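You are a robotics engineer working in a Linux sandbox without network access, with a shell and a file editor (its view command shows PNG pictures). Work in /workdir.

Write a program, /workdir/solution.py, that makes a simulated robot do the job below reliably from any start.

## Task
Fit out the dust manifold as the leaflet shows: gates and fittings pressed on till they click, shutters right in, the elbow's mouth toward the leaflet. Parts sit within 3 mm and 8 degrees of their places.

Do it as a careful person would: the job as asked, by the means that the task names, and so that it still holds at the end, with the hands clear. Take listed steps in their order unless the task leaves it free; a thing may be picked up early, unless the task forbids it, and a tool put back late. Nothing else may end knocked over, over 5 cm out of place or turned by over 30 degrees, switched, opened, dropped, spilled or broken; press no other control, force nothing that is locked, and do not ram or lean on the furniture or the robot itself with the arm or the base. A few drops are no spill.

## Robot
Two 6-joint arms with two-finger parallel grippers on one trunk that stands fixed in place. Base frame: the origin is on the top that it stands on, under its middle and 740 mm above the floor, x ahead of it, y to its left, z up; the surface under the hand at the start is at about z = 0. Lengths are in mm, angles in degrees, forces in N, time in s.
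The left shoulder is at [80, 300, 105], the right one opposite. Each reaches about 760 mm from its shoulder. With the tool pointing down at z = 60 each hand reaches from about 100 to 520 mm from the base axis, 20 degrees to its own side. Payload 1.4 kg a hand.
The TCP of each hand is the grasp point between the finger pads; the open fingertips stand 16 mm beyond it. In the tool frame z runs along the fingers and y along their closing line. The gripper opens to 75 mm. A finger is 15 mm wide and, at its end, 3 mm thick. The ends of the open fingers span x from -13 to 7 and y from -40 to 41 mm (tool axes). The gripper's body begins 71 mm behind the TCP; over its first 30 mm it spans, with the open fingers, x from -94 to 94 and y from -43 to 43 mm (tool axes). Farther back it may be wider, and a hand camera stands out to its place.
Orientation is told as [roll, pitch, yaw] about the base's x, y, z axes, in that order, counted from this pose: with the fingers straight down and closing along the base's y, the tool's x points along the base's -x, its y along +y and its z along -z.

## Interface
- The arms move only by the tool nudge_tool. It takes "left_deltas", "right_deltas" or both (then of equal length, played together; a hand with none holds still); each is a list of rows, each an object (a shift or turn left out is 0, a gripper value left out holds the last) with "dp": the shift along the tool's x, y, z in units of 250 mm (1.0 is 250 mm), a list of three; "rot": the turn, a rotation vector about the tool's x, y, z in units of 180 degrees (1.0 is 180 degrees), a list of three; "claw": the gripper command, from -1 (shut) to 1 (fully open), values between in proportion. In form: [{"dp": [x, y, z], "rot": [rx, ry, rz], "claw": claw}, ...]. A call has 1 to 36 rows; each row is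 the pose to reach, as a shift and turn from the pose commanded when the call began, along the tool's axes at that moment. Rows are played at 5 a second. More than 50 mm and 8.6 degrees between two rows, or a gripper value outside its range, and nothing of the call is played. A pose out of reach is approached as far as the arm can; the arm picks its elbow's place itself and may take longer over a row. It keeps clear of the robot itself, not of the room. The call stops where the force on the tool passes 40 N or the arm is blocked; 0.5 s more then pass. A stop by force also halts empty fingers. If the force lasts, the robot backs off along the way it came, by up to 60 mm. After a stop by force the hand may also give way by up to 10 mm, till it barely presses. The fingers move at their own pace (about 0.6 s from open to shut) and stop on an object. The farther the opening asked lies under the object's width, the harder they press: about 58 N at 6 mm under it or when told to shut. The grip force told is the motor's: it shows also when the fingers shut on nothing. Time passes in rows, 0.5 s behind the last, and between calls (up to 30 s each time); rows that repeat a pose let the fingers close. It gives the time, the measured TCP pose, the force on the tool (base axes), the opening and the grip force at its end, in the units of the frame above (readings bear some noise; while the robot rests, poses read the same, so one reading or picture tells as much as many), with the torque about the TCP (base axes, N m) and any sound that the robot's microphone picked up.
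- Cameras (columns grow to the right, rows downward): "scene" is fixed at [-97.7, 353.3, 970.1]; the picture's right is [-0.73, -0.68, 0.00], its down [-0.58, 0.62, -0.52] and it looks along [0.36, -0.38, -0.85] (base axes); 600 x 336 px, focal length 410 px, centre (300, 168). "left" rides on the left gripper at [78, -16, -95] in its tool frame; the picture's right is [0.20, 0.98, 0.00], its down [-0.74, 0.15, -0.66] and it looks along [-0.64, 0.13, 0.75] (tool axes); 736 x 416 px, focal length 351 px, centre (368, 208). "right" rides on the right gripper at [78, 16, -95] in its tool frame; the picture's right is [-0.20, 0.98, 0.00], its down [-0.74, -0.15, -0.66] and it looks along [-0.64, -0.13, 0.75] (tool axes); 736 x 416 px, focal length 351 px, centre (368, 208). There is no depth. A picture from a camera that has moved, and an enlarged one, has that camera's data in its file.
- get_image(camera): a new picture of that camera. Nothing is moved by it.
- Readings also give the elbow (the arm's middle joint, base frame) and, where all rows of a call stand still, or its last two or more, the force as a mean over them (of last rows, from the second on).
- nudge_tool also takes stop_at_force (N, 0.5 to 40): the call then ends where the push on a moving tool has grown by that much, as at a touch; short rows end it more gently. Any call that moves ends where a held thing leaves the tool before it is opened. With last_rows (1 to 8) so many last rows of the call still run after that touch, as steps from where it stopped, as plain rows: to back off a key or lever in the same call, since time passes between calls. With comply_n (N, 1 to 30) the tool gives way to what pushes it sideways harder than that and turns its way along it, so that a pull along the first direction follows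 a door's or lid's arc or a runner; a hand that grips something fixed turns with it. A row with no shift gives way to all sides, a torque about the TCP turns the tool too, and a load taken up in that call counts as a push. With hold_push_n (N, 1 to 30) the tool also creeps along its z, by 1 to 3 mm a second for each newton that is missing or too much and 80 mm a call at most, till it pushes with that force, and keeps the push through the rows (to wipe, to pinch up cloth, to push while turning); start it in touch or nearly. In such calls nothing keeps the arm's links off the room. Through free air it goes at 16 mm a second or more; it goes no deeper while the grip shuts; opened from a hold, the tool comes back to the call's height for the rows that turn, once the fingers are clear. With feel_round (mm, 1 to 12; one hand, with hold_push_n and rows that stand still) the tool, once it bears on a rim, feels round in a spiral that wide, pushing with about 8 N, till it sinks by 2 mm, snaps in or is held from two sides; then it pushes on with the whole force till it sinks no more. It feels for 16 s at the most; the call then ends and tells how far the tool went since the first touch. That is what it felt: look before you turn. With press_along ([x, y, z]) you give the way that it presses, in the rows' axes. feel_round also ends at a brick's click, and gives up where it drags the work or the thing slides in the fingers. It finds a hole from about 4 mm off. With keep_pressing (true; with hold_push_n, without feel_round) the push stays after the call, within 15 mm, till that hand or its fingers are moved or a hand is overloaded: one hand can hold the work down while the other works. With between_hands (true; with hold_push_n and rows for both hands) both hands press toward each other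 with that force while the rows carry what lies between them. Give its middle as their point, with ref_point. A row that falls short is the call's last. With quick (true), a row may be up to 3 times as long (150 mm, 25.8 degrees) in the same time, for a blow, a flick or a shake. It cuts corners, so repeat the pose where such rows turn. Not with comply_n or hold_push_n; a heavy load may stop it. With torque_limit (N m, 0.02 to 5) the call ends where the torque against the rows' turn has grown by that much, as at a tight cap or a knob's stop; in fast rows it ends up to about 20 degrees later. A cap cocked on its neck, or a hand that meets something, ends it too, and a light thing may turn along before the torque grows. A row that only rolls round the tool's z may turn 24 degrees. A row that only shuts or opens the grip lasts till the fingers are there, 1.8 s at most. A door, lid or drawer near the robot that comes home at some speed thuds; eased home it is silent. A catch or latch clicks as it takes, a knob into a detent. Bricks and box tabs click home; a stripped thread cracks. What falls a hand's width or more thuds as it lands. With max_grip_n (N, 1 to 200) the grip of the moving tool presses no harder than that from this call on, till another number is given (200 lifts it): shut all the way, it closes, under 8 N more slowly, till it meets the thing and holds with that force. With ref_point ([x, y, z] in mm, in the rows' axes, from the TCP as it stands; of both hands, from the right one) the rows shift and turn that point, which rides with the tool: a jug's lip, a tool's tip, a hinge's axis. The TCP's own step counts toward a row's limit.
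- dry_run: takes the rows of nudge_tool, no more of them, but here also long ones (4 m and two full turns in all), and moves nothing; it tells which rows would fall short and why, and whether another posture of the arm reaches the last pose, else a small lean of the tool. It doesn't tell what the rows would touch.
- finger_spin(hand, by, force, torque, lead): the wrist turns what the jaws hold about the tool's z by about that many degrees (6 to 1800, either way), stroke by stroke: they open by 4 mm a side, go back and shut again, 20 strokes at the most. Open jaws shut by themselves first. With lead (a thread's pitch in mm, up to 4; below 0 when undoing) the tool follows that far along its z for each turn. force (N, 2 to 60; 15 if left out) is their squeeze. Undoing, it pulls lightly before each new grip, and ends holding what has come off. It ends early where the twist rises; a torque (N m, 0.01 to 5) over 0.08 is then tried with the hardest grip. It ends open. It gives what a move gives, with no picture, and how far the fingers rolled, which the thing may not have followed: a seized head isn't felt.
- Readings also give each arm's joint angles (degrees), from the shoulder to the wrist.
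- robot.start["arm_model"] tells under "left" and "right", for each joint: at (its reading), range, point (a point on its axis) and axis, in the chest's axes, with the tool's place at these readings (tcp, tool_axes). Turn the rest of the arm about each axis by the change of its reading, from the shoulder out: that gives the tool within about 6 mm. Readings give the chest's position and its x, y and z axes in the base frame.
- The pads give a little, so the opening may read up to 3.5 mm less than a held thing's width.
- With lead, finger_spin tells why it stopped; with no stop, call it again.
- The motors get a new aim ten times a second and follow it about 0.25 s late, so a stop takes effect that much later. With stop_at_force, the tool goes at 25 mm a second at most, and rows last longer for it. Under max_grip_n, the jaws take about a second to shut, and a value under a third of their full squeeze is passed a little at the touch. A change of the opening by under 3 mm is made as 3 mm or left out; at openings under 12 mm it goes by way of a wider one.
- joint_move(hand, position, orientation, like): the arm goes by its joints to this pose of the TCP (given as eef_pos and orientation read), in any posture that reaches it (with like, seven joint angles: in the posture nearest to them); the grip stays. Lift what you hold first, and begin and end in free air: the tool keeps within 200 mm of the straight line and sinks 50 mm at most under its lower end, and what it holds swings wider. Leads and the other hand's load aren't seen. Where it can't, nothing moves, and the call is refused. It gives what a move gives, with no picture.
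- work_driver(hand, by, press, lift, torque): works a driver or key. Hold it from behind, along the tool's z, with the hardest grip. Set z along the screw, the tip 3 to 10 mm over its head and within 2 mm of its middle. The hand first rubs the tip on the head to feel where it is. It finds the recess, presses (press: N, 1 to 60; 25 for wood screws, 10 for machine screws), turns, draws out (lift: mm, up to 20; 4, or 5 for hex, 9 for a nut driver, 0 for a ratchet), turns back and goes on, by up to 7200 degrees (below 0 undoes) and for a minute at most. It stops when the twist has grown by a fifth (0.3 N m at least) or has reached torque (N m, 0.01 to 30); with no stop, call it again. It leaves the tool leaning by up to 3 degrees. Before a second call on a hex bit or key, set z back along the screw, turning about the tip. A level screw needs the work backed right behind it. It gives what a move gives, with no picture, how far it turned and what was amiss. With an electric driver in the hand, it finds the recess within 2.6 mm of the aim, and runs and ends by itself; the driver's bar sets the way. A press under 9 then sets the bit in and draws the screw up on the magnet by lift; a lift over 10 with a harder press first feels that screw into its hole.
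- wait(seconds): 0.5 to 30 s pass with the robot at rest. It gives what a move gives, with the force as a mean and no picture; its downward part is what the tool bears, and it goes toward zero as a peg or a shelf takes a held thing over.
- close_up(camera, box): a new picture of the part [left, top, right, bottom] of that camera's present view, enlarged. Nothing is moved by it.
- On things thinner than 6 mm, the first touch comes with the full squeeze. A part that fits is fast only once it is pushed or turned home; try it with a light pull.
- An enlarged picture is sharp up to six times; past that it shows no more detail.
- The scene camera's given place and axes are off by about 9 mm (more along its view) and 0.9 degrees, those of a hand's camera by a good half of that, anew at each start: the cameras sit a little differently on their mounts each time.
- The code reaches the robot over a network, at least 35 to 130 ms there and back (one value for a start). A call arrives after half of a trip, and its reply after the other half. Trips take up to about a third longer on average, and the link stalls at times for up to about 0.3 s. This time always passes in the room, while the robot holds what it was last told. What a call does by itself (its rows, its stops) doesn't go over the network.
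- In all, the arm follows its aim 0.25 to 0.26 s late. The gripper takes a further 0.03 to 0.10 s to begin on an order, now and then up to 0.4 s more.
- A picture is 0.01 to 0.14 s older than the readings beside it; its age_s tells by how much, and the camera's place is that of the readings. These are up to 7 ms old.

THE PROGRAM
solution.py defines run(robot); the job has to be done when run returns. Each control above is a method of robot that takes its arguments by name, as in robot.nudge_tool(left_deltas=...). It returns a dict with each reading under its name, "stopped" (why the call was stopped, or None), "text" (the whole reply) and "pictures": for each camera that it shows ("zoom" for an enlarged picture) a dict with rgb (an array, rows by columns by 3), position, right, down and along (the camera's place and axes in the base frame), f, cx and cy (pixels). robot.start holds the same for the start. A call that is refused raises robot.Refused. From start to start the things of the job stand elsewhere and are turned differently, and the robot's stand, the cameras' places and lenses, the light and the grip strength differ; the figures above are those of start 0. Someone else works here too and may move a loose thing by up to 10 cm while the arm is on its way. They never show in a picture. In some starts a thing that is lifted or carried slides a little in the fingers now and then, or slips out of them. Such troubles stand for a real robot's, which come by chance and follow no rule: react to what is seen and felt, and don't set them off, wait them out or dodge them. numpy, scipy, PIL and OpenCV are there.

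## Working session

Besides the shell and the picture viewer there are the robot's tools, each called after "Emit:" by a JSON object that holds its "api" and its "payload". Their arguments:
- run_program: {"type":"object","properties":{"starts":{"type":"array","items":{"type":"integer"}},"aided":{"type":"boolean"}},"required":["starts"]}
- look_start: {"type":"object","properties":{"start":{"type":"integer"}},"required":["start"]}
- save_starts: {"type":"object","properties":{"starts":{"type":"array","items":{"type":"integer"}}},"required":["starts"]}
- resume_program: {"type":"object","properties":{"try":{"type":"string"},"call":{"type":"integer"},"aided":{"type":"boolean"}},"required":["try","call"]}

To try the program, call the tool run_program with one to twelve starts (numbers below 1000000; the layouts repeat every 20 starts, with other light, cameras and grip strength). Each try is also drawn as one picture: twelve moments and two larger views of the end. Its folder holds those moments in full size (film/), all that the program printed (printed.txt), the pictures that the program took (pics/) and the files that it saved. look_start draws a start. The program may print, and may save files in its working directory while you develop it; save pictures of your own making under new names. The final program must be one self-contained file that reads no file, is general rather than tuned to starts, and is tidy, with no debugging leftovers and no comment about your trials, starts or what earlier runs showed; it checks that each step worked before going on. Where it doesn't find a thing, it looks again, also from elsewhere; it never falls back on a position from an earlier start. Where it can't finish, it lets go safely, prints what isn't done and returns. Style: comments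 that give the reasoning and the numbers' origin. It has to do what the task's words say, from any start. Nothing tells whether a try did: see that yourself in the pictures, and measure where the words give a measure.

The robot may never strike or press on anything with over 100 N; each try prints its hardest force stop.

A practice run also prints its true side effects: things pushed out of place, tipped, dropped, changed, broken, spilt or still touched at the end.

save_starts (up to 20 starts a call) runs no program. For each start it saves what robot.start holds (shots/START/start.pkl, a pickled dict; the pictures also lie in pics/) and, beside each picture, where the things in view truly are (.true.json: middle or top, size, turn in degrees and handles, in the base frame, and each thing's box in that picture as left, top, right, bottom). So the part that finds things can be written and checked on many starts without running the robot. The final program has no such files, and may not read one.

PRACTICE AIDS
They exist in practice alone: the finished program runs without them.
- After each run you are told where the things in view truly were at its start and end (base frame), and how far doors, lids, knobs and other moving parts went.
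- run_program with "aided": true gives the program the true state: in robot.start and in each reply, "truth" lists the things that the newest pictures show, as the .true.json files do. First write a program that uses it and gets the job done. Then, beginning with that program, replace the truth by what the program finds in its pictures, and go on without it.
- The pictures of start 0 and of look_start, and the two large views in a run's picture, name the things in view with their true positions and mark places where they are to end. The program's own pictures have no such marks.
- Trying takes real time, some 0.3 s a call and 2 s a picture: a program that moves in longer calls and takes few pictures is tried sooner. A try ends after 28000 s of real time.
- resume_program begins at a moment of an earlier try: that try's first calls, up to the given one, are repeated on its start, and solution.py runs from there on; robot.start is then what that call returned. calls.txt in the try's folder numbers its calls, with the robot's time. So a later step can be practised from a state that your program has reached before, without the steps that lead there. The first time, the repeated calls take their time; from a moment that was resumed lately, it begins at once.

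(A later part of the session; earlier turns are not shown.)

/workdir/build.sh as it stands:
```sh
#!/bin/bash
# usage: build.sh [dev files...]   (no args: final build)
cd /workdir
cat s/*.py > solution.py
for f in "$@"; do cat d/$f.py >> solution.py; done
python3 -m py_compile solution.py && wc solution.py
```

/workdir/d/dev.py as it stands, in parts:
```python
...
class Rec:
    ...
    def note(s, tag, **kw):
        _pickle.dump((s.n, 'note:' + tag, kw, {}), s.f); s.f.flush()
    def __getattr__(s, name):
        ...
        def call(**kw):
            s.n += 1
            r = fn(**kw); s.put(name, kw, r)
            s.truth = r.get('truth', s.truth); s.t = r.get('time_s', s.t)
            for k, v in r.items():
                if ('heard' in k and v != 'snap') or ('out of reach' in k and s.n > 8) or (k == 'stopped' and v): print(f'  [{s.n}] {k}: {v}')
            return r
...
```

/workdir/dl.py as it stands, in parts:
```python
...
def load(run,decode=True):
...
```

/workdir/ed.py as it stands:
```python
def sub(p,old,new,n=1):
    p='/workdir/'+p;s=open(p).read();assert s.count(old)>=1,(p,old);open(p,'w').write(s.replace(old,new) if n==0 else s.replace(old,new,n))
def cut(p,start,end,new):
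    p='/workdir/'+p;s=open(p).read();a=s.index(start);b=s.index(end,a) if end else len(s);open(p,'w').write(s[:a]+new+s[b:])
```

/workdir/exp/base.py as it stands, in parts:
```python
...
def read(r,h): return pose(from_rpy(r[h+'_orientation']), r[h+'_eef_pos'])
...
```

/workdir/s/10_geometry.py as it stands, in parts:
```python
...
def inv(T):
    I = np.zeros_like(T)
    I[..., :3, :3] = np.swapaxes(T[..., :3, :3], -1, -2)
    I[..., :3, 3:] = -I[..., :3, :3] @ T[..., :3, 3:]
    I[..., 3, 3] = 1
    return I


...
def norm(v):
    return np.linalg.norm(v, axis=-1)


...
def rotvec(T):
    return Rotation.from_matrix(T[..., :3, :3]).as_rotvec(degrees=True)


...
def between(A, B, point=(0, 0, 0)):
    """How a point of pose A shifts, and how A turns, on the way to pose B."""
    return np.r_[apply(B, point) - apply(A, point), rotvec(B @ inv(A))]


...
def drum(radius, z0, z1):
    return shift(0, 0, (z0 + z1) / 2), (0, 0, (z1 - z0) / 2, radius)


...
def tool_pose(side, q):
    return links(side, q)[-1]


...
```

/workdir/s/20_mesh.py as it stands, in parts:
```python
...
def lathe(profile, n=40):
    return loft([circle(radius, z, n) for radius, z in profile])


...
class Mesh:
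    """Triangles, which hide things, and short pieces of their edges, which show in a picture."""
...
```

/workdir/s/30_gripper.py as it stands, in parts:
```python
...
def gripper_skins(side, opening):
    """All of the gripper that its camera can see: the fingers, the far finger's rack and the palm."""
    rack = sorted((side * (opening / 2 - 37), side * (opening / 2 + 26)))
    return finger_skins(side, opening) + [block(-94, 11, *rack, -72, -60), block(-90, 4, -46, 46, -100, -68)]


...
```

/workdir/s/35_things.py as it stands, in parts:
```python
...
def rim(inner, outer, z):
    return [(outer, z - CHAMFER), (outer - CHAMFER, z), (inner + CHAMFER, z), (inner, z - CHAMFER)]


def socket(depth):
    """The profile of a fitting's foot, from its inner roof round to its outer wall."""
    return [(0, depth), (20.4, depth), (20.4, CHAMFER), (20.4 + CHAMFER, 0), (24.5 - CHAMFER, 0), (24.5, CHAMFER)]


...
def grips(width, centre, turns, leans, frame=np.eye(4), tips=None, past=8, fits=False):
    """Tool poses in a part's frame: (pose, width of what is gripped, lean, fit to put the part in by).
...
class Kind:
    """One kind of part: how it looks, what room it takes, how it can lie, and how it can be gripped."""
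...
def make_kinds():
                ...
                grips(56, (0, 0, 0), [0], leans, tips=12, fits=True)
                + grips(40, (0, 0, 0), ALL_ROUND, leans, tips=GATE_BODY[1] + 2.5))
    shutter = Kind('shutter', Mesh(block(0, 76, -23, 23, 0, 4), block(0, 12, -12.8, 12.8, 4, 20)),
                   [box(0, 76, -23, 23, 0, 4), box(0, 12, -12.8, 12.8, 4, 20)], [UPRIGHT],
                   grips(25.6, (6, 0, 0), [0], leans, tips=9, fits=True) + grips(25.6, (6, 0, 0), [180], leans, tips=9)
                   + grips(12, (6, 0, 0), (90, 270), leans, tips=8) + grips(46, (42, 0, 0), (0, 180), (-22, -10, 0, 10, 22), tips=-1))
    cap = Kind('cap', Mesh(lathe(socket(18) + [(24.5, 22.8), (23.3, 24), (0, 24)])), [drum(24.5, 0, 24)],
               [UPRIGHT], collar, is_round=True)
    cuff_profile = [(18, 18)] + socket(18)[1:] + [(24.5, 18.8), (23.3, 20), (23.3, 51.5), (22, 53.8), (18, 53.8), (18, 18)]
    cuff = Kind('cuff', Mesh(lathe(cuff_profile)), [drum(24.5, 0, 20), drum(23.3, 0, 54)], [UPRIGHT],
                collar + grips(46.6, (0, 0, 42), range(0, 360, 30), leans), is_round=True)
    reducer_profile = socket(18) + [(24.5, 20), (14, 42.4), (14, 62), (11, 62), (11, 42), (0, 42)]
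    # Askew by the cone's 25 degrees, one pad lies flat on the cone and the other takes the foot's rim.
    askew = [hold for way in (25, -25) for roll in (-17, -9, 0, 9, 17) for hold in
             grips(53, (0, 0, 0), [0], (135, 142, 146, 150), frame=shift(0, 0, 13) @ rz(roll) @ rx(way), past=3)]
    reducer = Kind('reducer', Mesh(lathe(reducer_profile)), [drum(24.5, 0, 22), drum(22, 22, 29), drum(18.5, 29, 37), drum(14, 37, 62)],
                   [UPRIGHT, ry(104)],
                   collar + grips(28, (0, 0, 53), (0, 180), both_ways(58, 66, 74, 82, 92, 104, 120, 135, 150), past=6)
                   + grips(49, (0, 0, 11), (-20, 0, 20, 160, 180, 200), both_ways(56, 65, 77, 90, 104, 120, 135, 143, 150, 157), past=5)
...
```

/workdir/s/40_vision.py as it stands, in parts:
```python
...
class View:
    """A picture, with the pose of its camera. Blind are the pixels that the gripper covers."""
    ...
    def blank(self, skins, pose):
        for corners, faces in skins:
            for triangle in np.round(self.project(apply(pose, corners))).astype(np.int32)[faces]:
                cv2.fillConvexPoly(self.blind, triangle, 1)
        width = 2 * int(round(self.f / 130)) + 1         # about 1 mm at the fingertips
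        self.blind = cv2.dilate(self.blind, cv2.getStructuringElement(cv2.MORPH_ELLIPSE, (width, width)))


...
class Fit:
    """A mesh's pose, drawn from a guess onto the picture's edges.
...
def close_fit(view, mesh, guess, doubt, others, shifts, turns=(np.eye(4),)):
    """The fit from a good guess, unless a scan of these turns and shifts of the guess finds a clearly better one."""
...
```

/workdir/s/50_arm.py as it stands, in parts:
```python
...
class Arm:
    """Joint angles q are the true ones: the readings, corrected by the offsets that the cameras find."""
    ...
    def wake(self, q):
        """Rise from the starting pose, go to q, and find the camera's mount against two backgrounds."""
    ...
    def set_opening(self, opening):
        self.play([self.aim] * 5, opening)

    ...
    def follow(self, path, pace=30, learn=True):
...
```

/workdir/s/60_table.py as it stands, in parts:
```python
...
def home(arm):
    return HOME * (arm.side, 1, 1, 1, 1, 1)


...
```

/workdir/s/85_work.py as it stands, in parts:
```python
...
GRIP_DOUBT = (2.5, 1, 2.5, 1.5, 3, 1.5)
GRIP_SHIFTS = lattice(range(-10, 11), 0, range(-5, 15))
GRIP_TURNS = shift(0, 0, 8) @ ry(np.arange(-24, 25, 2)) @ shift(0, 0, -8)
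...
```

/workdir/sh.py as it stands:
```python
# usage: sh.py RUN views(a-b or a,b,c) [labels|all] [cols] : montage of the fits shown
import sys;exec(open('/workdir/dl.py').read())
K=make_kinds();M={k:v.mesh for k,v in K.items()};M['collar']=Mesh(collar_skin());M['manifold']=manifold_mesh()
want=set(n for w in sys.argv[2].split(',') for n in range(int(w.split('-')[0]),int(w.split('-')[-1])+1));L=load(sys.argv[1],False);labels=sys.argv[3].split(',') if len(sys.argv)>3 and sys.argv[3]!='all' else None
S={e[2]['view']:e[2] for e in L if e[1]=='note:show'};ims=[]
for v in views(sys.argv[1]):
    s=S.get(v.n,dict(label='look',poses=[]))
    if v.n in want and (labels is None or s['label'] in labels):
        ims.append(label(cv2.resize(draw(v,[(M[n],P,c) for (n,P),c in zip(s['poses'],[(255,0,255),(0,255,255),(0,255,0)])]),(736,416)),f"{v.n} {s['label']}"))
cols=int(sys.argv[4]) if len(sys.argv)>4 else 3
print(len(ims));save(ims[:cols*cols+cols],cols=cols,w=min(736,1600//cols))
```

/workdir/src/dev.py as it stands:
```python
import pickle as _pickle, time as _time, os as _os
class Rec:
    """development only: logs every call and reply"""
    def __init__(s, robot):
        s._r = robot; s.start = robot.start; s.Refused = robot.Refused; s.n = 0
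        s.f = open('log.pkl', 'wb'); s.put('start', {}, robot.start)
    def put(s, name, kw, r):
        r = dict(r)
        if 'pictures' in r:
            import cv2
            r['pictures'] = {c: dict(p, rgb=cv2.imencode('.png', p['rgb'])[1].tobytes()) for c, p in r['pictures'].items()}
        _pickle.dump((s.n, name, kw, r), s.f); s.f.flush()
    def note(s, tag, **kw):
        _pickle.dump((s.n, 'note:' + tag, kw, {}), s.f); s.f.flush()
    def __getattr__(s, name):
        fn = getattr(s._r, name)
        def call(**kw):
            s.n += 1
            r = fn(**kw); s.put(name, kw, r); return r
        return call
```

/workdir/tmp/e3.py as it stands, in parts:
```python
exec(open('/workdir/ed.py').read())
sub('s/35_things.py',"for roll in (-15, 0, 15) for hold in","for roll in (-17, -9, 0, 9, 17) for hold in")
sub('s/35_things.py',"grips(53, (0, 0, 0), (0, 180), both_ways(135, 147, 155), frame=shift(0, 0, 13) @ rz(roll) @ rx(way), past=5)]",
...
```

```bash
cd /workdir; export OMP_NUM_THREADS=1 OPENBLAS_NUM_THREADS=1; cat > tmp/t60.py <<'E'
exec(open('/workdir/dl.py').read())
D=pickle.load(open('tmp/cuffs.pkl','rb'))
def mk(d):
    v=View(d[3],d[4]);v.blank(gripper_skins(1 if d[5]['arm']=='left' else -1,d[5]['opening']),d[5]['tool']);return v
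H=[d for d in D if d[2]=='hand'][::2][:8];V=[(mk(d),d[6][0][1]) for d in H];print(len(V))
def mesh(p):
    rc,rr,a,b,z0,top,ch,ri=p
    ribs=[pt for z in z0+6*np.arange(5) for pt in ((rc,z-b),(rr,z-a),(rr,z+a),(rc,z+b))]
    return Mesh(lathe([(ri,18)]+socket(18)[1:]+[(24.5,18.8),(23.3,20),(rc,20)]+ribs+[(rc,top-ch),(rc-ch,top),(ri+ch,top),(ri,top-ch),(ri,18)],32))
def score(p):
    m=mesh(p);F=[Fit(v,m,P,(1,1,1,1,1,1),(0.8,0.5,0.4),most=900) for v,P in V];return np.mean([f.score for f in F]),np.mean([f.outline for f in F])
p=np.array([22,24,.8,1.8,25,54,1,18.]);best=sum(score(p));print(p,score(p))
for step in (.5,.25):
  for i in range(8):
    for s in (1,-1):
        while True:
            q=p.copy();q[i]+=s*step
            if q[2]<.1 or q[3]<=q[2]: break
            v=sum(score(q))
            if v>best+1e-3: best,p=v,q
            else: break
  print(p,score(p),flush=True)
E
time python3 tmp/t60.py
```

```text
8
[22.  24.   0.8  1.8 25.  54.   1.  18. ] (np.float64(0.5518786840064642), np.float64(0.7053180686661709))
[22.  23.5  0.8  1.8 25.5 54.   1.  18. ] (np.float64(0.5727671674354035), np.float64(0.710359813155083))
[22.   23.75  0.8   1.55 25.5  54.    0.75 18.25] (np.float64(0.5920955838660384), np.float64(0.7124052902560574))
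real	0m22.289s
user	0m18.598s
sys	0m3.619s
```

```bash
cd /workdir; export OMP_NUM_THREADS=1 OPENBLAS_NUM_THREADS=1; cat > tmp/e4.py <<'E'
exec(open('/workdir/ed.py').read())
cut('s/35_things.py',"    cuff_profile = ","    cuff = Kind(","""    ribs = [(r, z + rise) for z in np.arange(25.5, 50, 6) for r, rise in ((22, -1.6), (23.7, -0.8), (23.7, 0.8), (22, 1.6))]
    cuff_profile = [(18.2, 18)] + socket(18)[1:] + [(24.5, 18.8), (23.3, 20), (22, 20)] + ribs + rim(18.2, 22, 54) + [(18.2, 18)]
""")
sub('s/35_things.py',"Mesh(lathe(cuff_profile)), [drum(24.5, 0, 20), drum(23.3, 0, 54)]","Mesh(lathe(cuff_profile, 32)), [drum(24.5, 0, 20), drum(23.4, 0, 54)]")
sub('s/35_things.py',"grips(46.6, (0, 0, 42)","grips(47, (0, 0, 42)")
E
python3 tmp/e4.py
cat > tmp/t61.py <<'E'
exec(open('/workdir/dl.py').read())
K=make_kinds();M={k:v.mesh for k,v in K.items()};print(len(K['cuff'].grip))
D=pickle.load(open('tmp/cuffs.pkl','rb'))
def mk(d):
    v=View(d[3],d[4]);v.blank(gripper_skins(1 if d[5]['arm']=='left' else -1,d[5]['opening']),d[5]['tool']);return v
m=M['cuff'];grip=None
for d in D:
    if d[2]=='refind': grip=None;continue
    v=mk(d);tool=d[5]['tool'];v.pose=inv(tool)@v.pose
    if grip is None: grip=d[5]['grip']
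    others=[(M['gate'],inv(tool)@d[6][0][1])] if d[2]=='joint' else []
    t=time.time();f=close_fit(v,m,grip,GRIP_DOUBT,others,GRIP_SHIFTS,GRIP_TURNS)
    print(d[0],d[1],d[2],between(grip,f.pose,(0,0,0)).round(1),round(f.outline,2),round(f.score,2),round(f.support),round(time.time()-t,1));grip=f.pose
E
python3 tmp/t61.py
```

```text
360
018_start1 529 hand [-0.3 -0.3 -0.7  0.4 -0.9 -0.3] 0.76 0.6 187 0.8
018_start1 533 joint [ 0.   0.1  0.4 -0.2  0.5  0.1] 0.73 0.62 128 0.8
018_start1 543 joint [ 0.1 -0.1 -0.2  0.1 -0.1 -0. ] 0.71 0.6 145 0.8
018_start4 573 hand [-0.1  0.2 -0.1 -0.2  0.2  0.1] 0.73 0.58 179 0.7
018_start4 577 joint [-0.   0.1  0.3 -0.1  0.4  0. ] 0.75 0.59 125 0.8
018_start4 587 joint [-0.  -0.1 -0.4 -0.  -0.6  0. ] 0.77 0.58 146 0.8
018_start5 522 hand [-0.2 -0.2 -0.6  0.1 -1.   0. ] 0.69 0.63 178 0.7
018_start5 526 joint [ 0.   0.1  0.3 -0.1  0.4  0.1] 0.75 0.66 118 0.7
018_start5 530 joint [ 0.1  0.  -0.6  0.  -0.4 -0.1] 0.72 0.64 145 0.8
019_start0 499 hand [ 0.3  0.2 -0.8 -0.1 -0.2  0.1] 0.66 0.59 157 0.7
019_start0 503 joint [-0.1 -0.   0.   0.  -0.2 -0. ] 0.7 0.58 115 0.7
019_start0 513 joint [0.  0.  0.  0.  0.1 0. ] 0.74 0.57 133 0.8
019_start0 522 joint [ 2.1 -0.1  3.2  0.2 -0.8 -0.1] 0.71 0.57 155 0.8
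019_start11 463 hand [-0.3  0.2 -0.2 -0.4 -0.3  0.3] 0.69 0.58 189 0.7
019_start11 467 joint [-0.1  0.1  0.3 -0.1  0.3  0. ] 0.73 0.57 124 0.7
019_start11 473 joint [ 0.  -0.  -0.4 -0.1 -0.5 -0. ] 0.75 0.59 157 0.8
019_start12 536 hand [ 0.3  0.1 -0.8 -0.5  0.2  0.2] 0.69 0.63 172 0.7
019_start12 540 joint [-0.1 -0.1  0.2  0.   0.  -0. ] 0.74 0.68 131 0.7
019_start12 546 joint [ 0.2 -0.  -0.6  0.2 -0.3 -0.1] 0.72 0.66 147 0.7
019_start13 476 hand [ 1.6  0.3  1.1 -0.2 -0.3  0.2] 0.71 0.61 180 0.7
019_start13 480 joint [-0.1  0.   0.1 -0.  -0.1  0. ] 0.73 0.58 111 0.7
019_start13 490 joint [ 0.   0.  -0.  -0.  -0.1  0.1] 0.73 0.57 141 0.7
019_start14 458 hand [ 0.5 -0.  -0.3  0.  -0.3  0. ] 0.69 0.68 196 0.7
019_start14 462 joint [ 0.  -0.   0.1  0.   0.3 -0. ] 0.72 0.6 98 0.7
019_start14 472 joint [-0.1  0.   0.   0.1 -0.5 -0.1] 0.76 0.61 129 0.7
019_start14 507 hand [ 0.5 -0.1 -2.1  0.1 -1.4 -0.1] 0.57 0.53 135 0.7
019_start14 511 joint [ 0.2  0.1  0.8 -0.3  1.   0.1] 0.71 0.59 115 0.7
019_start14 521 joint [ 0.  -0.1  0.2  0.   0.2 -0. ] 0.69 0.6 135 0.8
019_start15 716 hand [-0.8  0.  -1.1 -0.  -0.7 -0. ] 0.78 0.65 197 0.8
019_start15 720 joint [ 0.   0.2  0.5 -0.1  0.6  0.1] 0.74 0.55 110 0.7
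019_start15 728 joint [ 0.1 -0.1 -0.5  0.1 -0.5 -0.1] 0.75 0.56 133 0.8
019_start15 737 joint [-0.1 -0.1  0.1  0.2 -0.1 -0.1] 0.74 0.57 125 0.8
019_start15 746 joint [ 0.   0.   0.4  0.   0.6 -0. ] 0.74 0.58 125 0.8
019_start15 811 hand [-0.4  0.  -0.2  0.  -0.2  0.1] 0.7 0.61 193 0.7
019_start15 815 joint [-0.   0.1  0.3 -0.1  0.4  0.1] 0.73 0.57 116 0.7
019_start15 823 joint [ 0.1 -0.  -0.5 -0.  -0.4  0. ] 0.76 0.57 153 0.8
019_start15 826 joint [-0.1 -0.1  0.2  0.1 -0.1 -0.1] 0.74 0.58 143 0.8
019_start15 833 joint [-0.1  0.1  0.3 -0.1  0.3  0. ] 0.75 0.58 136 0.8
019_start16 625 hand [ 0.2 -0.3 -1.1  0.1 -0.3 -0.1] 0.7 0.63 180 0.7
019_start16 629 joint [-0.   0.1  0.5 -0.4  0.3  0.2] 0.77 0.63 134 0.7
019_start16 637 joint [ 0.1  0.  -0.6  0.2 -0.4 -0. ] 0.74 0.61 142 0.7
019_start17 657 hand [-0.7 -0.4 -0.3  0.9 -1.4 -0.3] 0.7 0.62 171 0.7
019_start17 661 joint [-0.1 -0.   0.4 -0.1  0.2  0.1] 0.73 0.63 119 0.7
019_start17 669 joint [ 0.2  0.1 -0.7  0.1 -0.4  0. ] 0.73 0.62 139 0.8
019_start7 528 hand [ 0.  -0.1 -0.8  0.  -0.7  0. ] 0.7 0.6 175 0.7
019_start7 532 joint [-0.1 -0.   0.1 -0.   0.   0. ] 0.72 0.57 110 0.7
019_start7 542 joint [ 0.   0.1 -0.1  0.1  0.   0. ] 0.74 0.59 157 0.8
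019_start8 501 hand [-1.2  0.1  0.5 -0.  -0.9 -0. ] 0.73 0.57 159 0.7
019_start8 553 hand [-0.3 -0.1 -0.3  0.3 -0.5 -0.3] 0.76 0.57 185 0.8
019_start8 557 joint [ 0.   0.2  0.3 -0.4  0.2  0.2] 0.7 0.54 105 0.7
019_start8 567 joint [ 0.2 -0.  -0.6  0.1 -0.4 -0. ] 0.71 0.53 132 0.8
019_start8 570 joint [ 0.  -0.1  1.6 -0.2  2.1  0.2] 0.59 0.53 137 0.8
019_start8 573 joint [-0.   0.2 -1.   0.  -1.4 -0. ] 0.71 0.55 135 0.9
019_start9 493 hand [ 0.4  0.1 -0.2 -0.  -0.1 -0.1] 0.7 0.69 203 0.8
019_start9 497 joint [-0.   0.   0.1 -0.   0.1 -0. ] 0.76 0.61 138 0.8
019_start9 507 joint [-0.   0.  -0.1 -0.  -0.3  0. ] 0.74 0.6 149 0.8
019_start9 512 joint [-0.  0.  0. -0. -0.  0.] 0.77 0.6 156 0.8
```

```bash
cd /workdir; export OMP_NUM_THREADS=1 OPENBLAS_NUM_THREADS=1; cat > tmp/press2.py <<'E'
import re,glob,sys,numpy as np,collections
np.set_printoptions(precision=1,suppress=True,linewidth=170)
st=collections.defaultdict(list)
for f in sorted(glob.glob(f'/workdir/runs/{sys.argv[1]}*/debug.txt')):
    for b in open(f).read().split('== ')[1:]:
        kind=b.split()[1]
        for F,v,rest in re.findall(r'pressed (\d+) \[([^\]]*)\](.*)',b):
            v=np.array(v.split(),float);st[kind if kind=='gate' else 'fitting',int(F),'snap' in rest].append((np.hypot(*v[:2]),v[2],np.hypot(*v[3:5])))
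for k in sorted(st): A=np.array(st[k]);print(k,len(A),'lat',np.percentile(A[:,0],[50,90,100]),'z',np.percentile(A[:,1],[0,10,50,90,100]),'tilt',np.percentile(A[:,2],[50,100]))
E
python3 tmp/press2.py 01[89]; for s in 8:501 8:594 13:516; do echo; echo $s; grep -n -B14 -A6 "SETBACK" runs/019_start${s%:*}/debug.txt | cut -c1-170 | head -0; done; cat runs/019_start8/printed.txt | cut -c1-250; cat runs/019_start13/printed.txt | cut -c1-250
```

```text
('fitting', 12, False) 52 lat [1.7 2.7 6.7] z [-0.9  0.4  1.8  3.3  6.9] tilt [0.6 1.6]
('fitting', 12, True) 3 lat [1.3 1.8 2. ] z [-0.6 -0.2  1.2  2.9  3.3] tilt [0.4 0.5]
('fitting', 19, False) 21 lat [1.5 3.9 6.6] z [-1.2 -0.4  0.5  2.1  3.8] tilt [0.5 1. ]
('fitting', 19, True) 31 lat [1.3 2.2 2.8] z [-5.3 -2.  -0.2  1.7  4.7] tilt [0.5 1.4]
('fitting', 25, False) 6 lat [2.3 5.9 6.3] z [-1.9 -1.8 -1.   4.3  4.7] tilt [0.6 1.9]
('fitting', 25, True) 15 lat [1.6 3.3 4.8] z [-4.6 -3.2 -1.  -0.   0.4] tilt [0.6 1.3]
('fitting', 31, False) 2 lat [4.1 5.  5.3] z [-0.1  0.2  1.3  2.3  2.6] tilt [0.7 1. ]
('fitting', 31, True) 4 lat [2.9 3.4 3.5] z [-7.2 -6.9 -6.1 -4.8 -4.4] tilt [1.4 1.8]
('fitting', 36, False) 1 lat [7.5 7.5 7.5] z [1.9 1.9 1.9 1.9 1.9] tilt [1.7 1.7]
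('fitting', 41, False) 1 lat [6.3 6.3 6.3] z [0.9 0.9 0.9 0.9 0.9] tilt [1.3 1.3]
('gate', 12, False) 70 lat [1.9 2.7 3.5] z [-1.9 -0.6  1.   2.1  4.2] tilt [0.5 1.1]
('gate', 12, True) 3 lat [1.6 2.4 2.6] z [1.  1.2 1.9 3.  3.3] tilt [0.4 0.6]
('gate', 19, False) 31 lat [1.2 2.1 2.9] z [-2.5 -0.7  0.2  1.5  2.9] tilt [0.4 1.3]
('gate', 19, True) 39 lat [1.1 2.5 3.5] z [-3.2 -2.3 -0.1  1.3  3.9] tilt [0.5 1.3]
('gate', 25, False) 7 lat [1.6 1.8 1.9] z [-3.4 -2.5 -1.1 -0.8 -0.7] tilt [0.6 1.1]
('gate', 25, True) 24 lat [1.4 2.1 2.7] z [-5.1 -3.8 -2.7 -1.6 -0.3] tilt [0.8 1.3]
('gate', 31, True) 7 lat [1.6 2.8 3.5] z [-10.6  -8.9  -6.8  -3.8  -3.6] tilt [1.3 1.4]

8:501

8:594

13:516
[501] Setback: the left arm finds no way.
[525] Setback: the right arm cannot reach along a straight line.
  [594] left hand out of reach, approached as far as the arm can: row 1 (row 1: the arm would meet the other arm; short by 18.0 mm and 1.0 degrees)
[594] Setback: the left arm was stopped: left hand out of reach, approached as far as the arm can.
  [595] left hand out of reach, approached as far as the arm can: row 1 (row 1: the arm would meet the other arm; short by 11.0 mm and 0.0 degrees)
  [597] left hand out of reach, approached as far as the arm can: row 1 (row 1: the arm would meet the other arm; short by 11.0 mm and 1.0 degrees)
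[597] Setback: the left arm was stopped: left hand out of reach, approached as far as the arm can.
  [598] left hand out of reach, approached as far as the arm can: row 1 (row 1: the arm would meet the other arm; short by 12.0 mm and 0.0 degrees)
solution.py:811: RuntimeWarning: invalid value encountered in divide
  kernel = (inside / max(inside.sum(), 1) - fringe / fringe.sum()).astype(np.float32) / 2
done [] 754 1477.5 1495 162
  [494] stopped: stopped in row 24 (left hand): the arm was blocked; the commanded pose is now the measured one
  [516] left hand out of reach, approached as far as the arm can: row 6 (row 6: the arm would meet the robot's body; short by 16.0 mm and 6.0 degrees)
[516] Setback: the left arm was stopped: left hand out of reach, approached as far as the arm can.
  [609] stopped: stopped in row 18 (right hand): the held thing left the tool; the commanded pose is now the measured one
  [609] heard: thud
[609] Setback: the right arm was stopped: stopped in row 18 (right hand): the held thing left the tool; the commanded pose is now the measured one.
done [] 660 1379.7 1433 154
```

```bash
cd /workdir; export OMP_NUM_THREADS=1 OPENBLAS_NUM_THREADS=1; awk '/^\[49[0-9]\]/{f=1} /^\[62[0-9]\]/{f=0} f' runs/019_start8/debug.txt | grep -v "^   run\|in hand\|host" | cut -c1-170; cat > tmp/calls.py <<'E'
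exec(open('/workdir/dl.py').read())
a,b=map(int,sys.argv[2].split('-'))
for n,name,kw,r in load(sys.argv[1],False):
    if a<=n<=b and not name.startswith('note'):
        s='left' if 'left_deltas' in kw or kw.get('hand',kw.get('camera'))=='left' else 'right'
        rows=kw.get(s+'_deltas',[])
        J=lambda s:(lambda a,side:np.array([-side*a[0],a[1],a[3],a[4],side*(a[5]-90),side*a[6]]).round())(r[s+'_joint angles'],1 if s=='left' else -1)
        if name in('get_image','close_up'): print(n,name,s);continue
        print(n,name,s,len(rows),rows and rows[0].get('claw',''),'tcp',np.round(r[s+'_eef_pos']),'q',J(s),'w',r[s+'_grip_width'],'F',r[s+'_wrist_force'],r.get('heard',''),r['stopped'] or '',*[v for k,v in r.items() if 'reach' in k])
E
python3 tmp/calls.py 019_start8 494-526;  python3 tmp/calls.py 019_start8 586-603
```

```text
[494] refind orange cuff [ 1.1  -1.59  1.43  0.45  0.45 -0.92] 0.59 0.61 296 [108, 108]
[496] refind orange cuff [-0.35  1.23  0.71  0.16  0.32  0.85] 0.67 0.60 272 [113, 113]
  width 47.8 49.0 grip off [ 0.16 -0.17 -0.85 -0.27 -0.5  -0.2 ]
SETBACK the left arm finds no way
  put down -3 [-1.58  0.14  4.18  0.24  0.76 -0.43] lag [ 0.61  1.06  2.25 -3.48  0.89 -0.43] [-4.  -2.9 12. ]
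[511] refind orange cuff [-0.05 -1.11 -3.31 -0.32  1.09 -0.11] 0.70 0.65 304 [123, 123, 124]
[511] checkpoint step
== orange cuff right lean 37 width 49.0 to green [ 426.26 -134.17   89.1     0.      0.     31.44]
[518] refind orange cuff [-0.36  2.98  3.16  0.28 -0.34 -1.34] 0.57 0.53 298 [93, 92]
[520] refind orange cuff [-2.1  -2.14  1.34 -0.78  1.92 -0.71] 0.55 0.50 270 [87, 87]
  width 47.6 49.0 grip off [-0.67  1.35  0.52  0.25 -0.18 -0.02]
SETBACK the right arm cannot reach along a straight line
  put down -3 [-0.66 -1.7   4.87 -0.01  0.67  0.56] lag [-0.36  2.2   1.42 -2.66 -0.18  0.66] [-0.7 -1.6  6.2]
[537] refind orange cuff [ 1.04  3.17 -1.72 -0.01  0.4  -0.96] 0.64 0.53 298 [96, 96]
[537] checkpoint step
== orange cuff right lean 30 width 49.0 to green [ 426.26 -134.17   89.1     0.      0.     76.44]
[542] refind orange cuff [-0.54 -1.09  0.47 -0.26  0.29 -0.2 ] 0.60 0.53 303 [94, 94, 95]
[544] refind orange cuff [-0.89 -0.5  -0.13  0.61  0.02  0.29] 0.65 0.56 291 [103, 103]
  width 47.6 49.0 grip off [-1.41 -0.86 -0.54  0.03 -0.03  0.13]
   part from seat [ 0.47  0.99 35.87  0.16  0.29  0.22]
   part from seat [ 1.81 -0.41 18.92  6.66  0.95  0.15]
   part from seat [-0.54  1.38 23.37 -4.16 -1.03  0.11]
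   part from seat [ 0.41  0.21 23.15 -0.63 -0.27 -0.08]
  entered [-0.13 -0.53  3.42 -0.39  0.55  1.29] F [-1.   1.8  1.6] lag [-0.45  1.09  0.53 -0.8  -0.87  0.62]
  pressed 12 [ 0.69 -1.63  1.9  -0.51  0.01 -0.05] F [-1.   0.3 15.1] lag [-0.44  4.14  3.63  4.24  0.73 -0.75] 
  pressed 19 [-1.52  0.45 -4.19  0.84  1.05 -0.09] F [-5.3 -1.3 29.4] lag [-0.37  8.05  5.65  8.26  2.65 -0.74] snap
[580] checkpoint step
== grey reducer left lean -56 width 49 to None [247.94  36.92   0.     0.     0.    39.89]
[588] refind grey reducer [ 0.56 -0.64  2.41 -0.16  0.25  0.07] 0.71 0.62 231 [93, 93]
[590] refind grey reducer [-0.8  -0.1  -0.72 -0.14  0.09 -0.11] 0.69 0.63 209 [82, 82]
  width 47.2 49 grip off [ 0.65  0.1  -2.4   0.01 -0.13  0.53]
SETBACK the left arm was stopped: left hand out of reach, approached as far as the arm can
SETBACK the left arm was stopped: left hand out of reach, approached as far as the arm can
  put down -3 [ 3.75 -6.8   6.77 -2.3  -0.73 -0.26] lag [-0.57  1.85  1.33 -0.17  1.08 -0.41] [0.5 0.2 2.9]
[607] refind grey reducer [ 2.87  2.1   0.34 -0.59  0.66 -2.27] 0.70 0.62 230 [91, 91]
[607] checkpoint step
== grey reducer left lean -65 width 49 to None [295.69 104.09   0.     0.     0.    50.86]
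[610] refind grey reducer [-2.52  0.29  0.02  0.04  0.08 -0.33] 0.68 0.60 192 [74, 74]
[612] refind grey reducer [-0.67  0.27 -0.37 -0.13 -0.04  0.09] 0.72 0.66 222 [95, 95]
  width 46.6 49 grip off [-0.49  2.39  0.   -0.49  0.18  0.11]
494 get_image left
495 nudge_tool left 11  tcp [322. 300.  33.] q [ 13.  -8. 136.  38. -34. -68.] w 69.6 F [-0.5, 0.4, 1.2]  
496 get_image left
497 nudge_tool left 3  tcp [322. 295.  33.] q [ 12.  -8. 136.  37. -35. -66.] w 69.6 F [-0.3, -0.2, 1.4]  
498 nudge_tool left 9  tcp [325. 291.  24.] q [ 11.  -7. 138.  33. -34. -64.] w 69.6 F [0.3, 1.5, 0.4]  
499 nudge_tool left 5 -1.0 tcp [325. 290.  23.] q [ 11.  -7. 138.  33. -34. -64.] w 47.8 F [-1.1, 1.5, 4.5]  
500 nudge_tool left 5  tcp [326. 291.  57.] q [ 11. -10. 132.  42. -34. -64.] w 47.8 F [-0.2, 0.6, -2.0]  
501 close_up left
502 nudge_tool left 5  tcp [330. 291. 128.] q [ 11. -26. 132.  42. -34. -64.] w 47.8 F [0.3, 0.0, -0.7]  
503 nudge_tool left 20  tcp [299. 239. 122.] q [-24. -32. 134.  47.  28.  71.] w 47.8 F [1.2, -0.3, 0.5]  
504 nudge_tool left 5  tcp [293. 243.  51.] q [-24. -15. 135.  46.  28.  72.] w 47.8 F [-0.8, -0.1, -0.2]  
505 nudge_tool left 5  tcp [295. 243.  36.] q [-24. -13. 138.  42.  28.  71.] w 47.8 F [-0.2, -1.4, 0.8]  
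506 nudge_tool left 6  tcp [293. 245.  26.] q [-23. -12. 139.  40.  28.  71.] w 47.8 F [-1.0, -1.5, 5.0]  
507 nudge_tool left 5  tcp [293. 245.  26.] q [-23. -12. 139.  40.  28.  71.] w 47.8 F [-4.0, -2.9, 12.0]  
508 nudge_tool left 3  tcp [293. 244.  26.] q [-24. -12. 139.  40.  28.  71.] w 47.8 F [1.3, 1.1, -0.1]  
509 nudge_tool left 5 0.8079999999999998 tcp [293. 243.  26.] q [-24. -12. 139.  40.  28.  71.] w 68.0 F [0.2, -0.2, -0.2]  
510 nudge_tool left 6  tcp [276. 218.  74.] q [-32. -16. 130.  56.  30.  80.] w 68.0 F [1.2, -0.1, -2.5]  
511 get_image left
512 nudge_tool left 4  tcp [277. 217. 108.] q [-32. -25. 130.  57.  30.  80.] w 68.0 F [0.9, 0.3, -1.5]  
513 nudge_tool left 12  tcp [308. 404. 285.] q [ 24. -16.  86.  72.  -1.   2.] w 68.0 F [-0.2, -0.9, -3.2]  
514 nudge_tool left 3  tcp [310. 403. 285.] q [ 23. -16.  85.  72.  -0.   2.] w 68.0 F [-1.0, 0.2, -1.4]  
515 nudge_tool right 5 0.8400000000000001 tcp [ 286. -414.  268.] q [-28. -16.  87.  76.   1.  -1.] w 69.6 F [0.1, 0.4, 1.1]  
516 nudge_tool right 36  tcp [279. 213.  93.] q [67. 41. 61. 41. -1. -6.] w 69.6 F [-1.2, -3.2, -1.4]  
517 nudge_tool right 4  tcp [290. 210.  61.] q [66. 45. 60. 40. -1. -5.] w 69.6 F [-1.6, -2.8, -0.7]  
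518 get_image right
519 nudge_tool right 10  tcp [292. 234.  32.] q [67. 53. 53. 40. -2. -6.] w 69.6 F [-1.4, -3.3, -0.3]  
520 get_image right
521 nudge_tool right 3  tcp [301. 235.  36.] q [65. 55. 49. 42. -0. -7.] w 69.6 F [-1.8, -3.8, -0.1]  
522 nudge_tool right 9  tcp [296. 243.  24.] q [66. 58. 46. 43. -1. -7.] w 69.6 F [-1.4, -4.3, 0.1]  
523 nudge_tool right 3  tcp [300. 237.  38.] q [66. 55. 48. 43. -0. -6.] w 69.6 F [2.1, 4.1, -0.4]  
524 nudge_tool right 10  tcp [295. 242.  23.] q [66. 58. 45. 44. -2. -8.] w 69.6 F [-1.9, -4.8, 0.0]  
525 nudge_tool right 5 -1.0 tcp [295. 242.  23.] q [66. 58. 45. 44. -2. -8.] w 47.6 F [-2.1, -4.5, -0.2]  
526 nudge_tool right 3  tcp [296. 242.  23.] q [66. 58. 45. 44. -2. -8.] w 47.6 F [0.8, 1.5, 0.6]  
586 nudge_tool left 12  tcp [ 162. -248.  147.] q [-72.  27.  83.  19. -37. -58.] w 68.0 F [-1.3, 1.3, 0.5]  
587 nudge_tool left 6  tcp [ 172. -241.   74.] q [-71.  34.  84.  20. -37. -58.] w 68.0 F [0.1, 1.1, 0.2]  
588 get_image left
589 nudge_tool left 11  tcp [ 150. -276.   60.] q [-75.  40.  78.  16. -35. -55.] w 68.0 F [0.7, 2.2, -0.5]  
590 get_image left
591 nudge_tool left 3  tcp [ 155. -274.   56.] q [-74.  40.  80.  15. -36. -55.] w 68.0 F [0.2, -0.2, 0.9]  
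592 nudge_tool left 9  tcp [ 147. -282.   49.] q [-75.  42.  78.  15. -35. -55.] w 68.0 F [-1.1, 2.6, -0.7]  
593 nudge_tool left 5 -1.0 tcp [ 147. -283.   50.] q [-75.  42.  78.  14. -35. -55.] w 47.2 F [0.4, 2.6, -0.4]  
594 nudge_tool left 5  tcp [ 146. -283.   51.] q [-75.  42.  78.  14. -35. -55.] w 47.2 F [0.8, 1.2, -1.4]   row 1 (row 1: the arm would meet the other arm; short by 18.0 mm and 1.0 degrees)
595 nudge_tool left 4  tcp [ 146. -283.   51.] q [-75.  42.  78.  14. -35. -55.] w 47.2 F [-1.0, 1.0, -0.8]   row 1 (row 1: the arm would meet the other arm; short by 11.0 mm and 0.0 degrees)
596 joint_move left 0 [] tcp [ 146. -283.   51.] q [-75.  42.  78.  14. -35. -55.] w 47.2 F [-0.3, 0.0, -0.1]  
597 nudge_tool left 6  tcp [ 147. -284.   62.] q [-75.  41.  78.  14. -35. -55.] w 47.2 F [0.6, -2.2, -0.4]   row 1 (row 1: the arm would meet the other arm; short by 11.0 mm and 1.0 degrees)
598 nudge_tool left 3  tcp [ 147. -284.   67.] q [-75.  40.  78.  14. -35. -55.] w 47.2 F [0.0, -1.7, -0.7]   row 1 (row 1: the arm would meet the other arm; short by 12.0 mm and 0.0 degrees)
599 joint_move left 0 [] tcp [ 147. -284.   66.] q [-75.  40.  78.  14. -35. -55.] w 47.2 F [0.5, 0.3, -0.3]  
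600 nudge_tool left 3  tcp [ 162. -267.   74.] q [-72.  40.  74.  25. -39. -62.] w 47.2 F [-0.6, -0.4, -0.5]  
601 nudge_tool left 7  tcp [ 148. -266.   53.] q [-74.  41.  77.  22. -39. -63.] w 47.2 F [-0.8, 0.6, 1.1]  
602 nudge_tool left 5  tcp [ 156. -267.   48.] q [-73.  42.  78.  20. -40. -63.] w 47.2 F [-0.8, 0.2, 0.5]  
603 nudge_tool left 6  tcp [ 154. -273.   48.] q [-73.  42.  79.  17. -39. -63.] w 47.2 F [0.5, 0.2, 2.9]  
```

```bash
cd /workdir; export OMP_NUM_THREADS=1 OPENBLAS_NUM_THREADS=1; awk '/^\[49[0-9]\]/{f=1} /^\[56[0-9]\]/{f=0} f' runs/019_start13/debug.txt | grep -v "^   run\|host" | cut -c1-170; python3 tmp/calls.py 019_start13 503-524; python3 sh.py 019_start13 503-524 all 3
```

```text
[490] in hand [-0.17  0.13  0.53  0.08  0.38 -0.05] 0.71 0.71 122 56 47.8
   part from seat [ 0.21  0.08 21.11  0.06  0.67 -0.39]
  entered [ 0.05 -0.14  4.36 -0.23  0.15  0.04] F [ 2.4 -2.5  0. ] lag [-0.36 -2.2   0.64 -1.48 -0.39  0.62]
  pressed 12 [-0.4  -1.12  1.99 -0.23 -0.44 -0.21] F [ 1.8 -3.1  9.3] lag [-0.21  2.86  3.26  8.55  0.76 -0.7 ] 
  pressed 19 [ 0.05  0.84 -1.14  0.21  0.9   0.18] F [ 1.1 -1.6  1. ] lag [0. 0. 0. 0. 0. 0.] snap
[498] checkpoint step
== black elbow left lean -52 width 49.0 to None [270.79 -26.42   0.     0.     0.   -64.89]
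[503] refind black elbow [-2.31 -2.95 -1.96 -0.87 -0.6  -0.59] 0.62 0.64 223 [117, 115]
[505] refind black elbow [-1.24 -1.36 -0.16 -0.05 -0.3   1.04] 0.64 0.67 201 [105, 105]
  width 48.2 49.0 grip off [ 0.41  1.04 -0.03  0.12  0.21  1.07]
[512] in hand [ 15.01  -0.54  25.97  -0.11 -27.77  -0.37] 0.31 0.35 224 39 47.7
SETBACK the left arm was stopped: left hand out of reach, approached as far as the arm can
  put down -9 [ 1.83 -2.74 -3.7  -0.69 -0.47 -0.2 ] lag [-0.46  1.35  1.14 -1.17  0.89 -0.65] [ 0.4 -0.3  2.3]
[529] refind black elbow [ 0.86  4.49  2.41 -0.33  0.41  2.84] 0.76 0.61 253 [112, 112, 111]
[529] checkpoint step
== black elbow left lean -56 width 66.2 to None [309.77 150.18   0.     0.     0.   -42.08]
[533] refind black elbow [-0.75 -1.11 -0.05 -0.05 -0.73 -0.37] 0.66 0.63 221 [116, 116]
[535] refind black elbow [-0.33  0.94  0.93  0.23 -0.05  0.69] 0.62 0.65 196 [97, 97]
  width 64.6 66.2 grip off [-0.34  0.15  0.42  0.05 -0.03  0.17]
[542] in hand [ 0.26 -0.2   0.17 -0.47 -0.22 -0.49] 0.80 0.81 189 106 64.6
[546] in hand [-0.07 -0.08 -0.05 -0.22  0.2  -0.21] 0.73 0.72 189 92 64.5
  put down -9 [ 2.7   2.36  0.59  1.74 -0.91 -0.87] lag [ 0.53  1.67  0.94 -2.13 -2.15 -0.34] [-1.2 -1.6  5.4]
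[555] refind black elbow [ 2.94 -1.91  0.42  0.74  0.84 -3.14] 0.62 0.57 203 [93, 93, 93]
[555] checkpoint step
== black elbow left lean 30 width 49.0 to red [467.62  36.36  89.1    0.     0.     0.01]
503 get_image left
504 nudge_tool left 11  tcp [554. 162.  43.] q [ -8.  30.  96.  15. -34. -49.] w 68.8 F [-2.6, 0.7, 0.0]  
505 get_image left
506 nudge_tool left 3  tcp [551. 156.  46.] q [ -9.  29.  97.  13. -34. -47.] w 68.8 F [2.3, 0.7, -0.4]  
507 nudge_tool left 9  tcp [557. 151.  33.] q [-10.  31.  96.  12. -33. -47.] w 68.8 F [-2.5, 0.4, 0.6]  
508 nudge_tool left 3  tcp [554. 161.  48.] q [ -8.  29.  97.  13. -33. -47.] w 68.8 F [2.9, -1.3, -0.6]  
509 nudge_tool left 9  tcp [556. 151.  32.] q [-10.  31.  96.  12. -33. -48.] w 68.8 F [-3.4, -0.1, -0.1]  
510 nudge_tool left 5 -1.0 tcp [556. 150.  32.] q [-10.  32.  96.  12. -33. -48.] w 48.2 F [-1.9, 0.0, -0.4]  
511 nudge_tool left 5  tcp [559. 150.  70.] q [-10.  28.  92.  18. -33. -48.] w 47.7 F [1.0, 0.5, -1.2]  
512 close_up left
513 nudge_tool left 5  tcp [557. 151. 139.] q [-10.  20.  92.  19. -33. -48.] w 47.7 F [0.4, 0.3, -2.2]  
514 nudge_tool left 15  tcp [481.  20. 444.] q [-41.  15.  49.  38.  12. -51.] w 47.7 F [0.3, -0.2, -1.6]  
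515 nudge_tool left 20  tcp [331. -89. 118.] q [-75.  50.  58.  70.  59. -43.] w 47.7 F [0.2, 0.0, 0.7]  
516 nudge_tool left 9  tcp [274. -67.  74.] q [-82.  53.  72.  77.  64. -44.] w 47.7 F [0.4, -5.3, 6.3]   row 6 (row 6: the arm would meet the robot's body; short by 16.0 mm and 6.0 degrees)
517 nudge_tool left 3  tcp [273. -58.  78.] q [-82.  53.  70.  83.  62. -45.] w 47.7 F [-0.4, 2.9, -0.8]  
518 joint_move left 0 [] tcp [273. -58.  78.] q [-82.  53.  70.  83.  62. -45.] w 47.7 F [0.3, 1.0, -0.8]  
519 nudge_tool left 5  tcp [273. -57. 145.] q [-82.  43.  70.  83.  62. -45.] w 47.7 F [-0.2, -1.2, -0.6]  
520 nudge_tool left 15  tcp [272. -32. 155.] q [-58.   2. 100.  45. -11. -56.] w 47.7 F [0.8, -2.2, -1.1]  
521 nudge_tool left 5  tcp [269. -36.  81.] q [-58.  13. 101.  44. -12. -56.] w 47.7 F [0.3, 0.6, 0.2]  
522 nudge_tool left 6  tcp [270. -38.  65.] q [-58.  14. 104.  40. -12. -56.] w 47.7 F [0.5, 1.0, 0.6]  
523 nudge_tool left 6  tcp [273. -34.  56.] q [-58.  14. 105.  39. -12. -56.] w 47.7 F [-0.8, 0.6, -0.6]  
524 nudge_tool left 5  tcp [271. -36.  51.] q [-58.  15. 106.  38. -11. -56.] w 47.7 F [0.6, 0.3, 1.9]  
3
```

View /workdir/tmp/m.png

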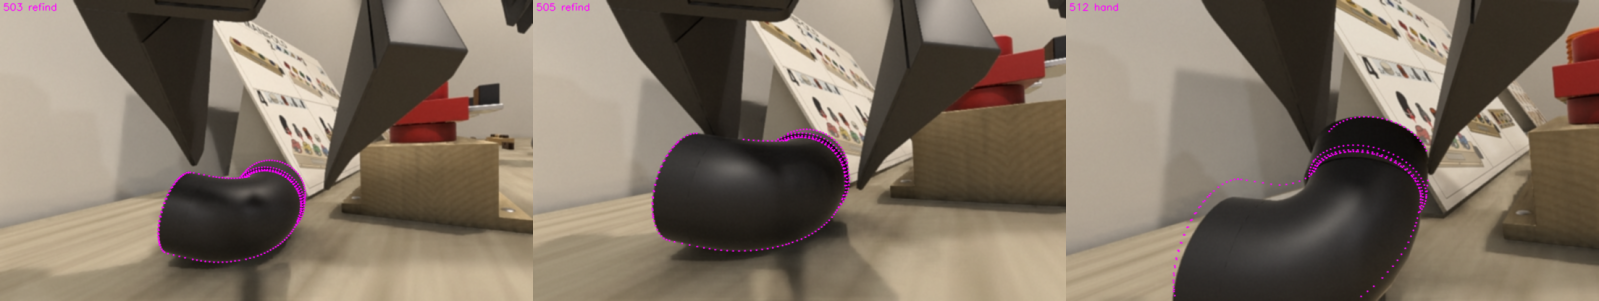

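```bash
cd /workdir; cat > d/dry2.py <<'E'
def run(robot):
    global _robot
    _robot = robot = Rec(robot); t0 = _time.time()
    arms = [Arm(robot, n) for n in ('left', 'right')]
    for a in arms: a.wake(home(a))
    a = arms[0]; rng = np.random.default_rng(1); robot.note('other', q=arms[1].bare)
    a.follow([np.array([-60., 15, 80, 60, 0, 0])], learn=False)
    for k in range(900):
        if k == 450: a.set_opening(70)
        if k % 3 == 0:
            q = np.r_[a.aim[:3], rng.uniform(10, 86), rng.choice([-1, 1]) * rng.uniform(40, 86), rng.uniform(-116, 116)]
        else:
            aim = (60, -300) if k % 3 == 1 else (0, 0)
            while True:
                q = rng.uniform([-130, -20, 30, -10, -50, -116], [-50, 80, 150, 86, 50, 116]); T = tool_pose(1, q)
                if 10 < T[2, 3] < 160 and norm(T[:2, 3] - aim) < 130 and T[2, 2] < -0.5 and T[0, 3] > aim[0]: break
        path = np.linspace(a.aim, q, 34)[1:]
        steps = inv(tool_pose(1, a.aim)) @ tool_pose(1, path)
        rows = [{'dp': (T[:3, 3] / 250).tolist(), 'rot': (rotvec(T) / 180).tolist()} for T in steps]
        robot.note('path', path=path, kind=k % 3, opening=a.opening)
        try: r = robot.dry_run(left_deltas=rows)
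        except robot.Refused as e: print('refused', e)
        if k < 6: print(q, r['text'][:500])
        if _time.time() - t0 > 500: break
    print(k)
E
sed -i "s/('out of reach' in k and s.n > 8)/('out of reach' in k and s.n > 8 and name != 'dry_run')/" d/dev.py; ./build.sh dev dry2
```

```text
  2061  14314 111085 solution.py
```

Emit:
{"api": "run_program", "payload": {"starts": [3], "aided": true}}

```text
start 3: the program ran to its end; ended at 61 s after 912 calls; force stops 0; side effects: none; picture: runs/021_start3/film.png
truly, at the start (base frame, mm): gate shutter middle [262.0, 51.0, 10.0], turned 79.0 degrees; gate shutter middle [192.0, -36.0, 10.0], turned -81.0 degrees; gate shutter middle [238.0, 305.0, 10.0], turned -42.0 degrees; gate shutter middle [266.0, -397.0, 10.0], turned 62.0 degrees; red blast gate middle [279.0, -148.0, 25.0], turned 48.0 degrees; black elbow middle [465.0, 301.0, 23.0], turned 60.0 degrees; yellow blast gate middle [290.0, 148.0, 25.0], turned -117.0 degrees; grey reducer middle [531.0, -282.0, 21.0], turned 125.0 degrees; green blast gate middle [215.0, -250.0, 25.0], turned 139.0 degrees; ribbed hose cuff middle [330.0, 297.0, 27.0], turned -117.0 degrees; blue blast gate middle [154.0, 183.0, 25.0], turned 117.0 degrees; blanking cap middle [417.0, -376.0, 12.0], turned 44.0 degrees; pointed infill middle [450.0, -496.0, 10.0], turned 0.0 degrees; pointed infill middle [330.0, -496.0, 10.0], turned 0.0 degrees; under bar middle [388.0, -546.0, 10.0], turned 0.0 degrees; under bar middle [388.0, -590.0, 10.0], turned 0.0 degrees
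truly, at the end (base frame, mm): gate shutter middle [192.0, -36.0, 10.0], turned -81.0 degrees; gate shutter middle [238.0, 305.0, 10.0], turned -42.0 degrees; gate shutter middle [266.0, -397.0, 10.0], turned 62.0 degrees; red blast gate middle [279.0, -148.0, 25.0], turned 48.0 degrees; black elbow middle [465.0, 301.0, 23.0], turned 60.0 degrees; yellow blast gate middle [290.0, 148.0, 25.0], turned -117.0 degrees; green blast gate middle [215.0, -250.0, 25.0], turned 139.0 degrees; ribbed hose cuff middle [330.0, 297.0, 27.0], turned -117.0 degrees; pointed infill middle [330.0, -496.0, 10.0], turned 0.0 degrees; under bar middle [388.0, -546.0, 10.0], turned 0.0 degrees; pointed infill middle [450.0, -496.0, 10.0], turned 0.0 degrees; halved infill middle [215.0, -580.0, 10.0], turned -90.0 degrees; under bar middle [388.0, -590.0, 10.0], turned 0.0 degrees; frame stile middle [378.0, -642.0, 10.0], turned 0.0 degrees; leaflet middle [619.0, 0.0, 133.0], turned -90.0 degrees; frame stile middle [378.0, -698.0, 10.0], turned 0.0 degrees
[-60.45  15.92  78.8   48.9   46.63 104.09] every row is in reach
[-89.13  55.3   47.75  68.68  18.33  66.61] left hand would fall short: row 29, 30, 31, 32, 33 (row 29: the arm would meet the other arm; short by 7.0 mm and 1.0 degrees; no clear posture reaches the last pose from here)
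[-84.11  -6.84 115.93  43.43  -7.68  96.86] every row is in reach
[-60.45  15.92  78.8   75.05  50.16 -77.35] every row is in reach
[-78.92  32.72  97.79  10.6  -18.14  58.48] left hand would fall short: row 28, 29, 30, 31, 32, 33 (row 28: the arm would meet the robot's body; short by 7.0 mm and 1.0 degrees; no clear posture reaches the last pose from here)
[-81.45   5.21  96.83  63.79 -21.33  -6.32] every row is in reach
899
```

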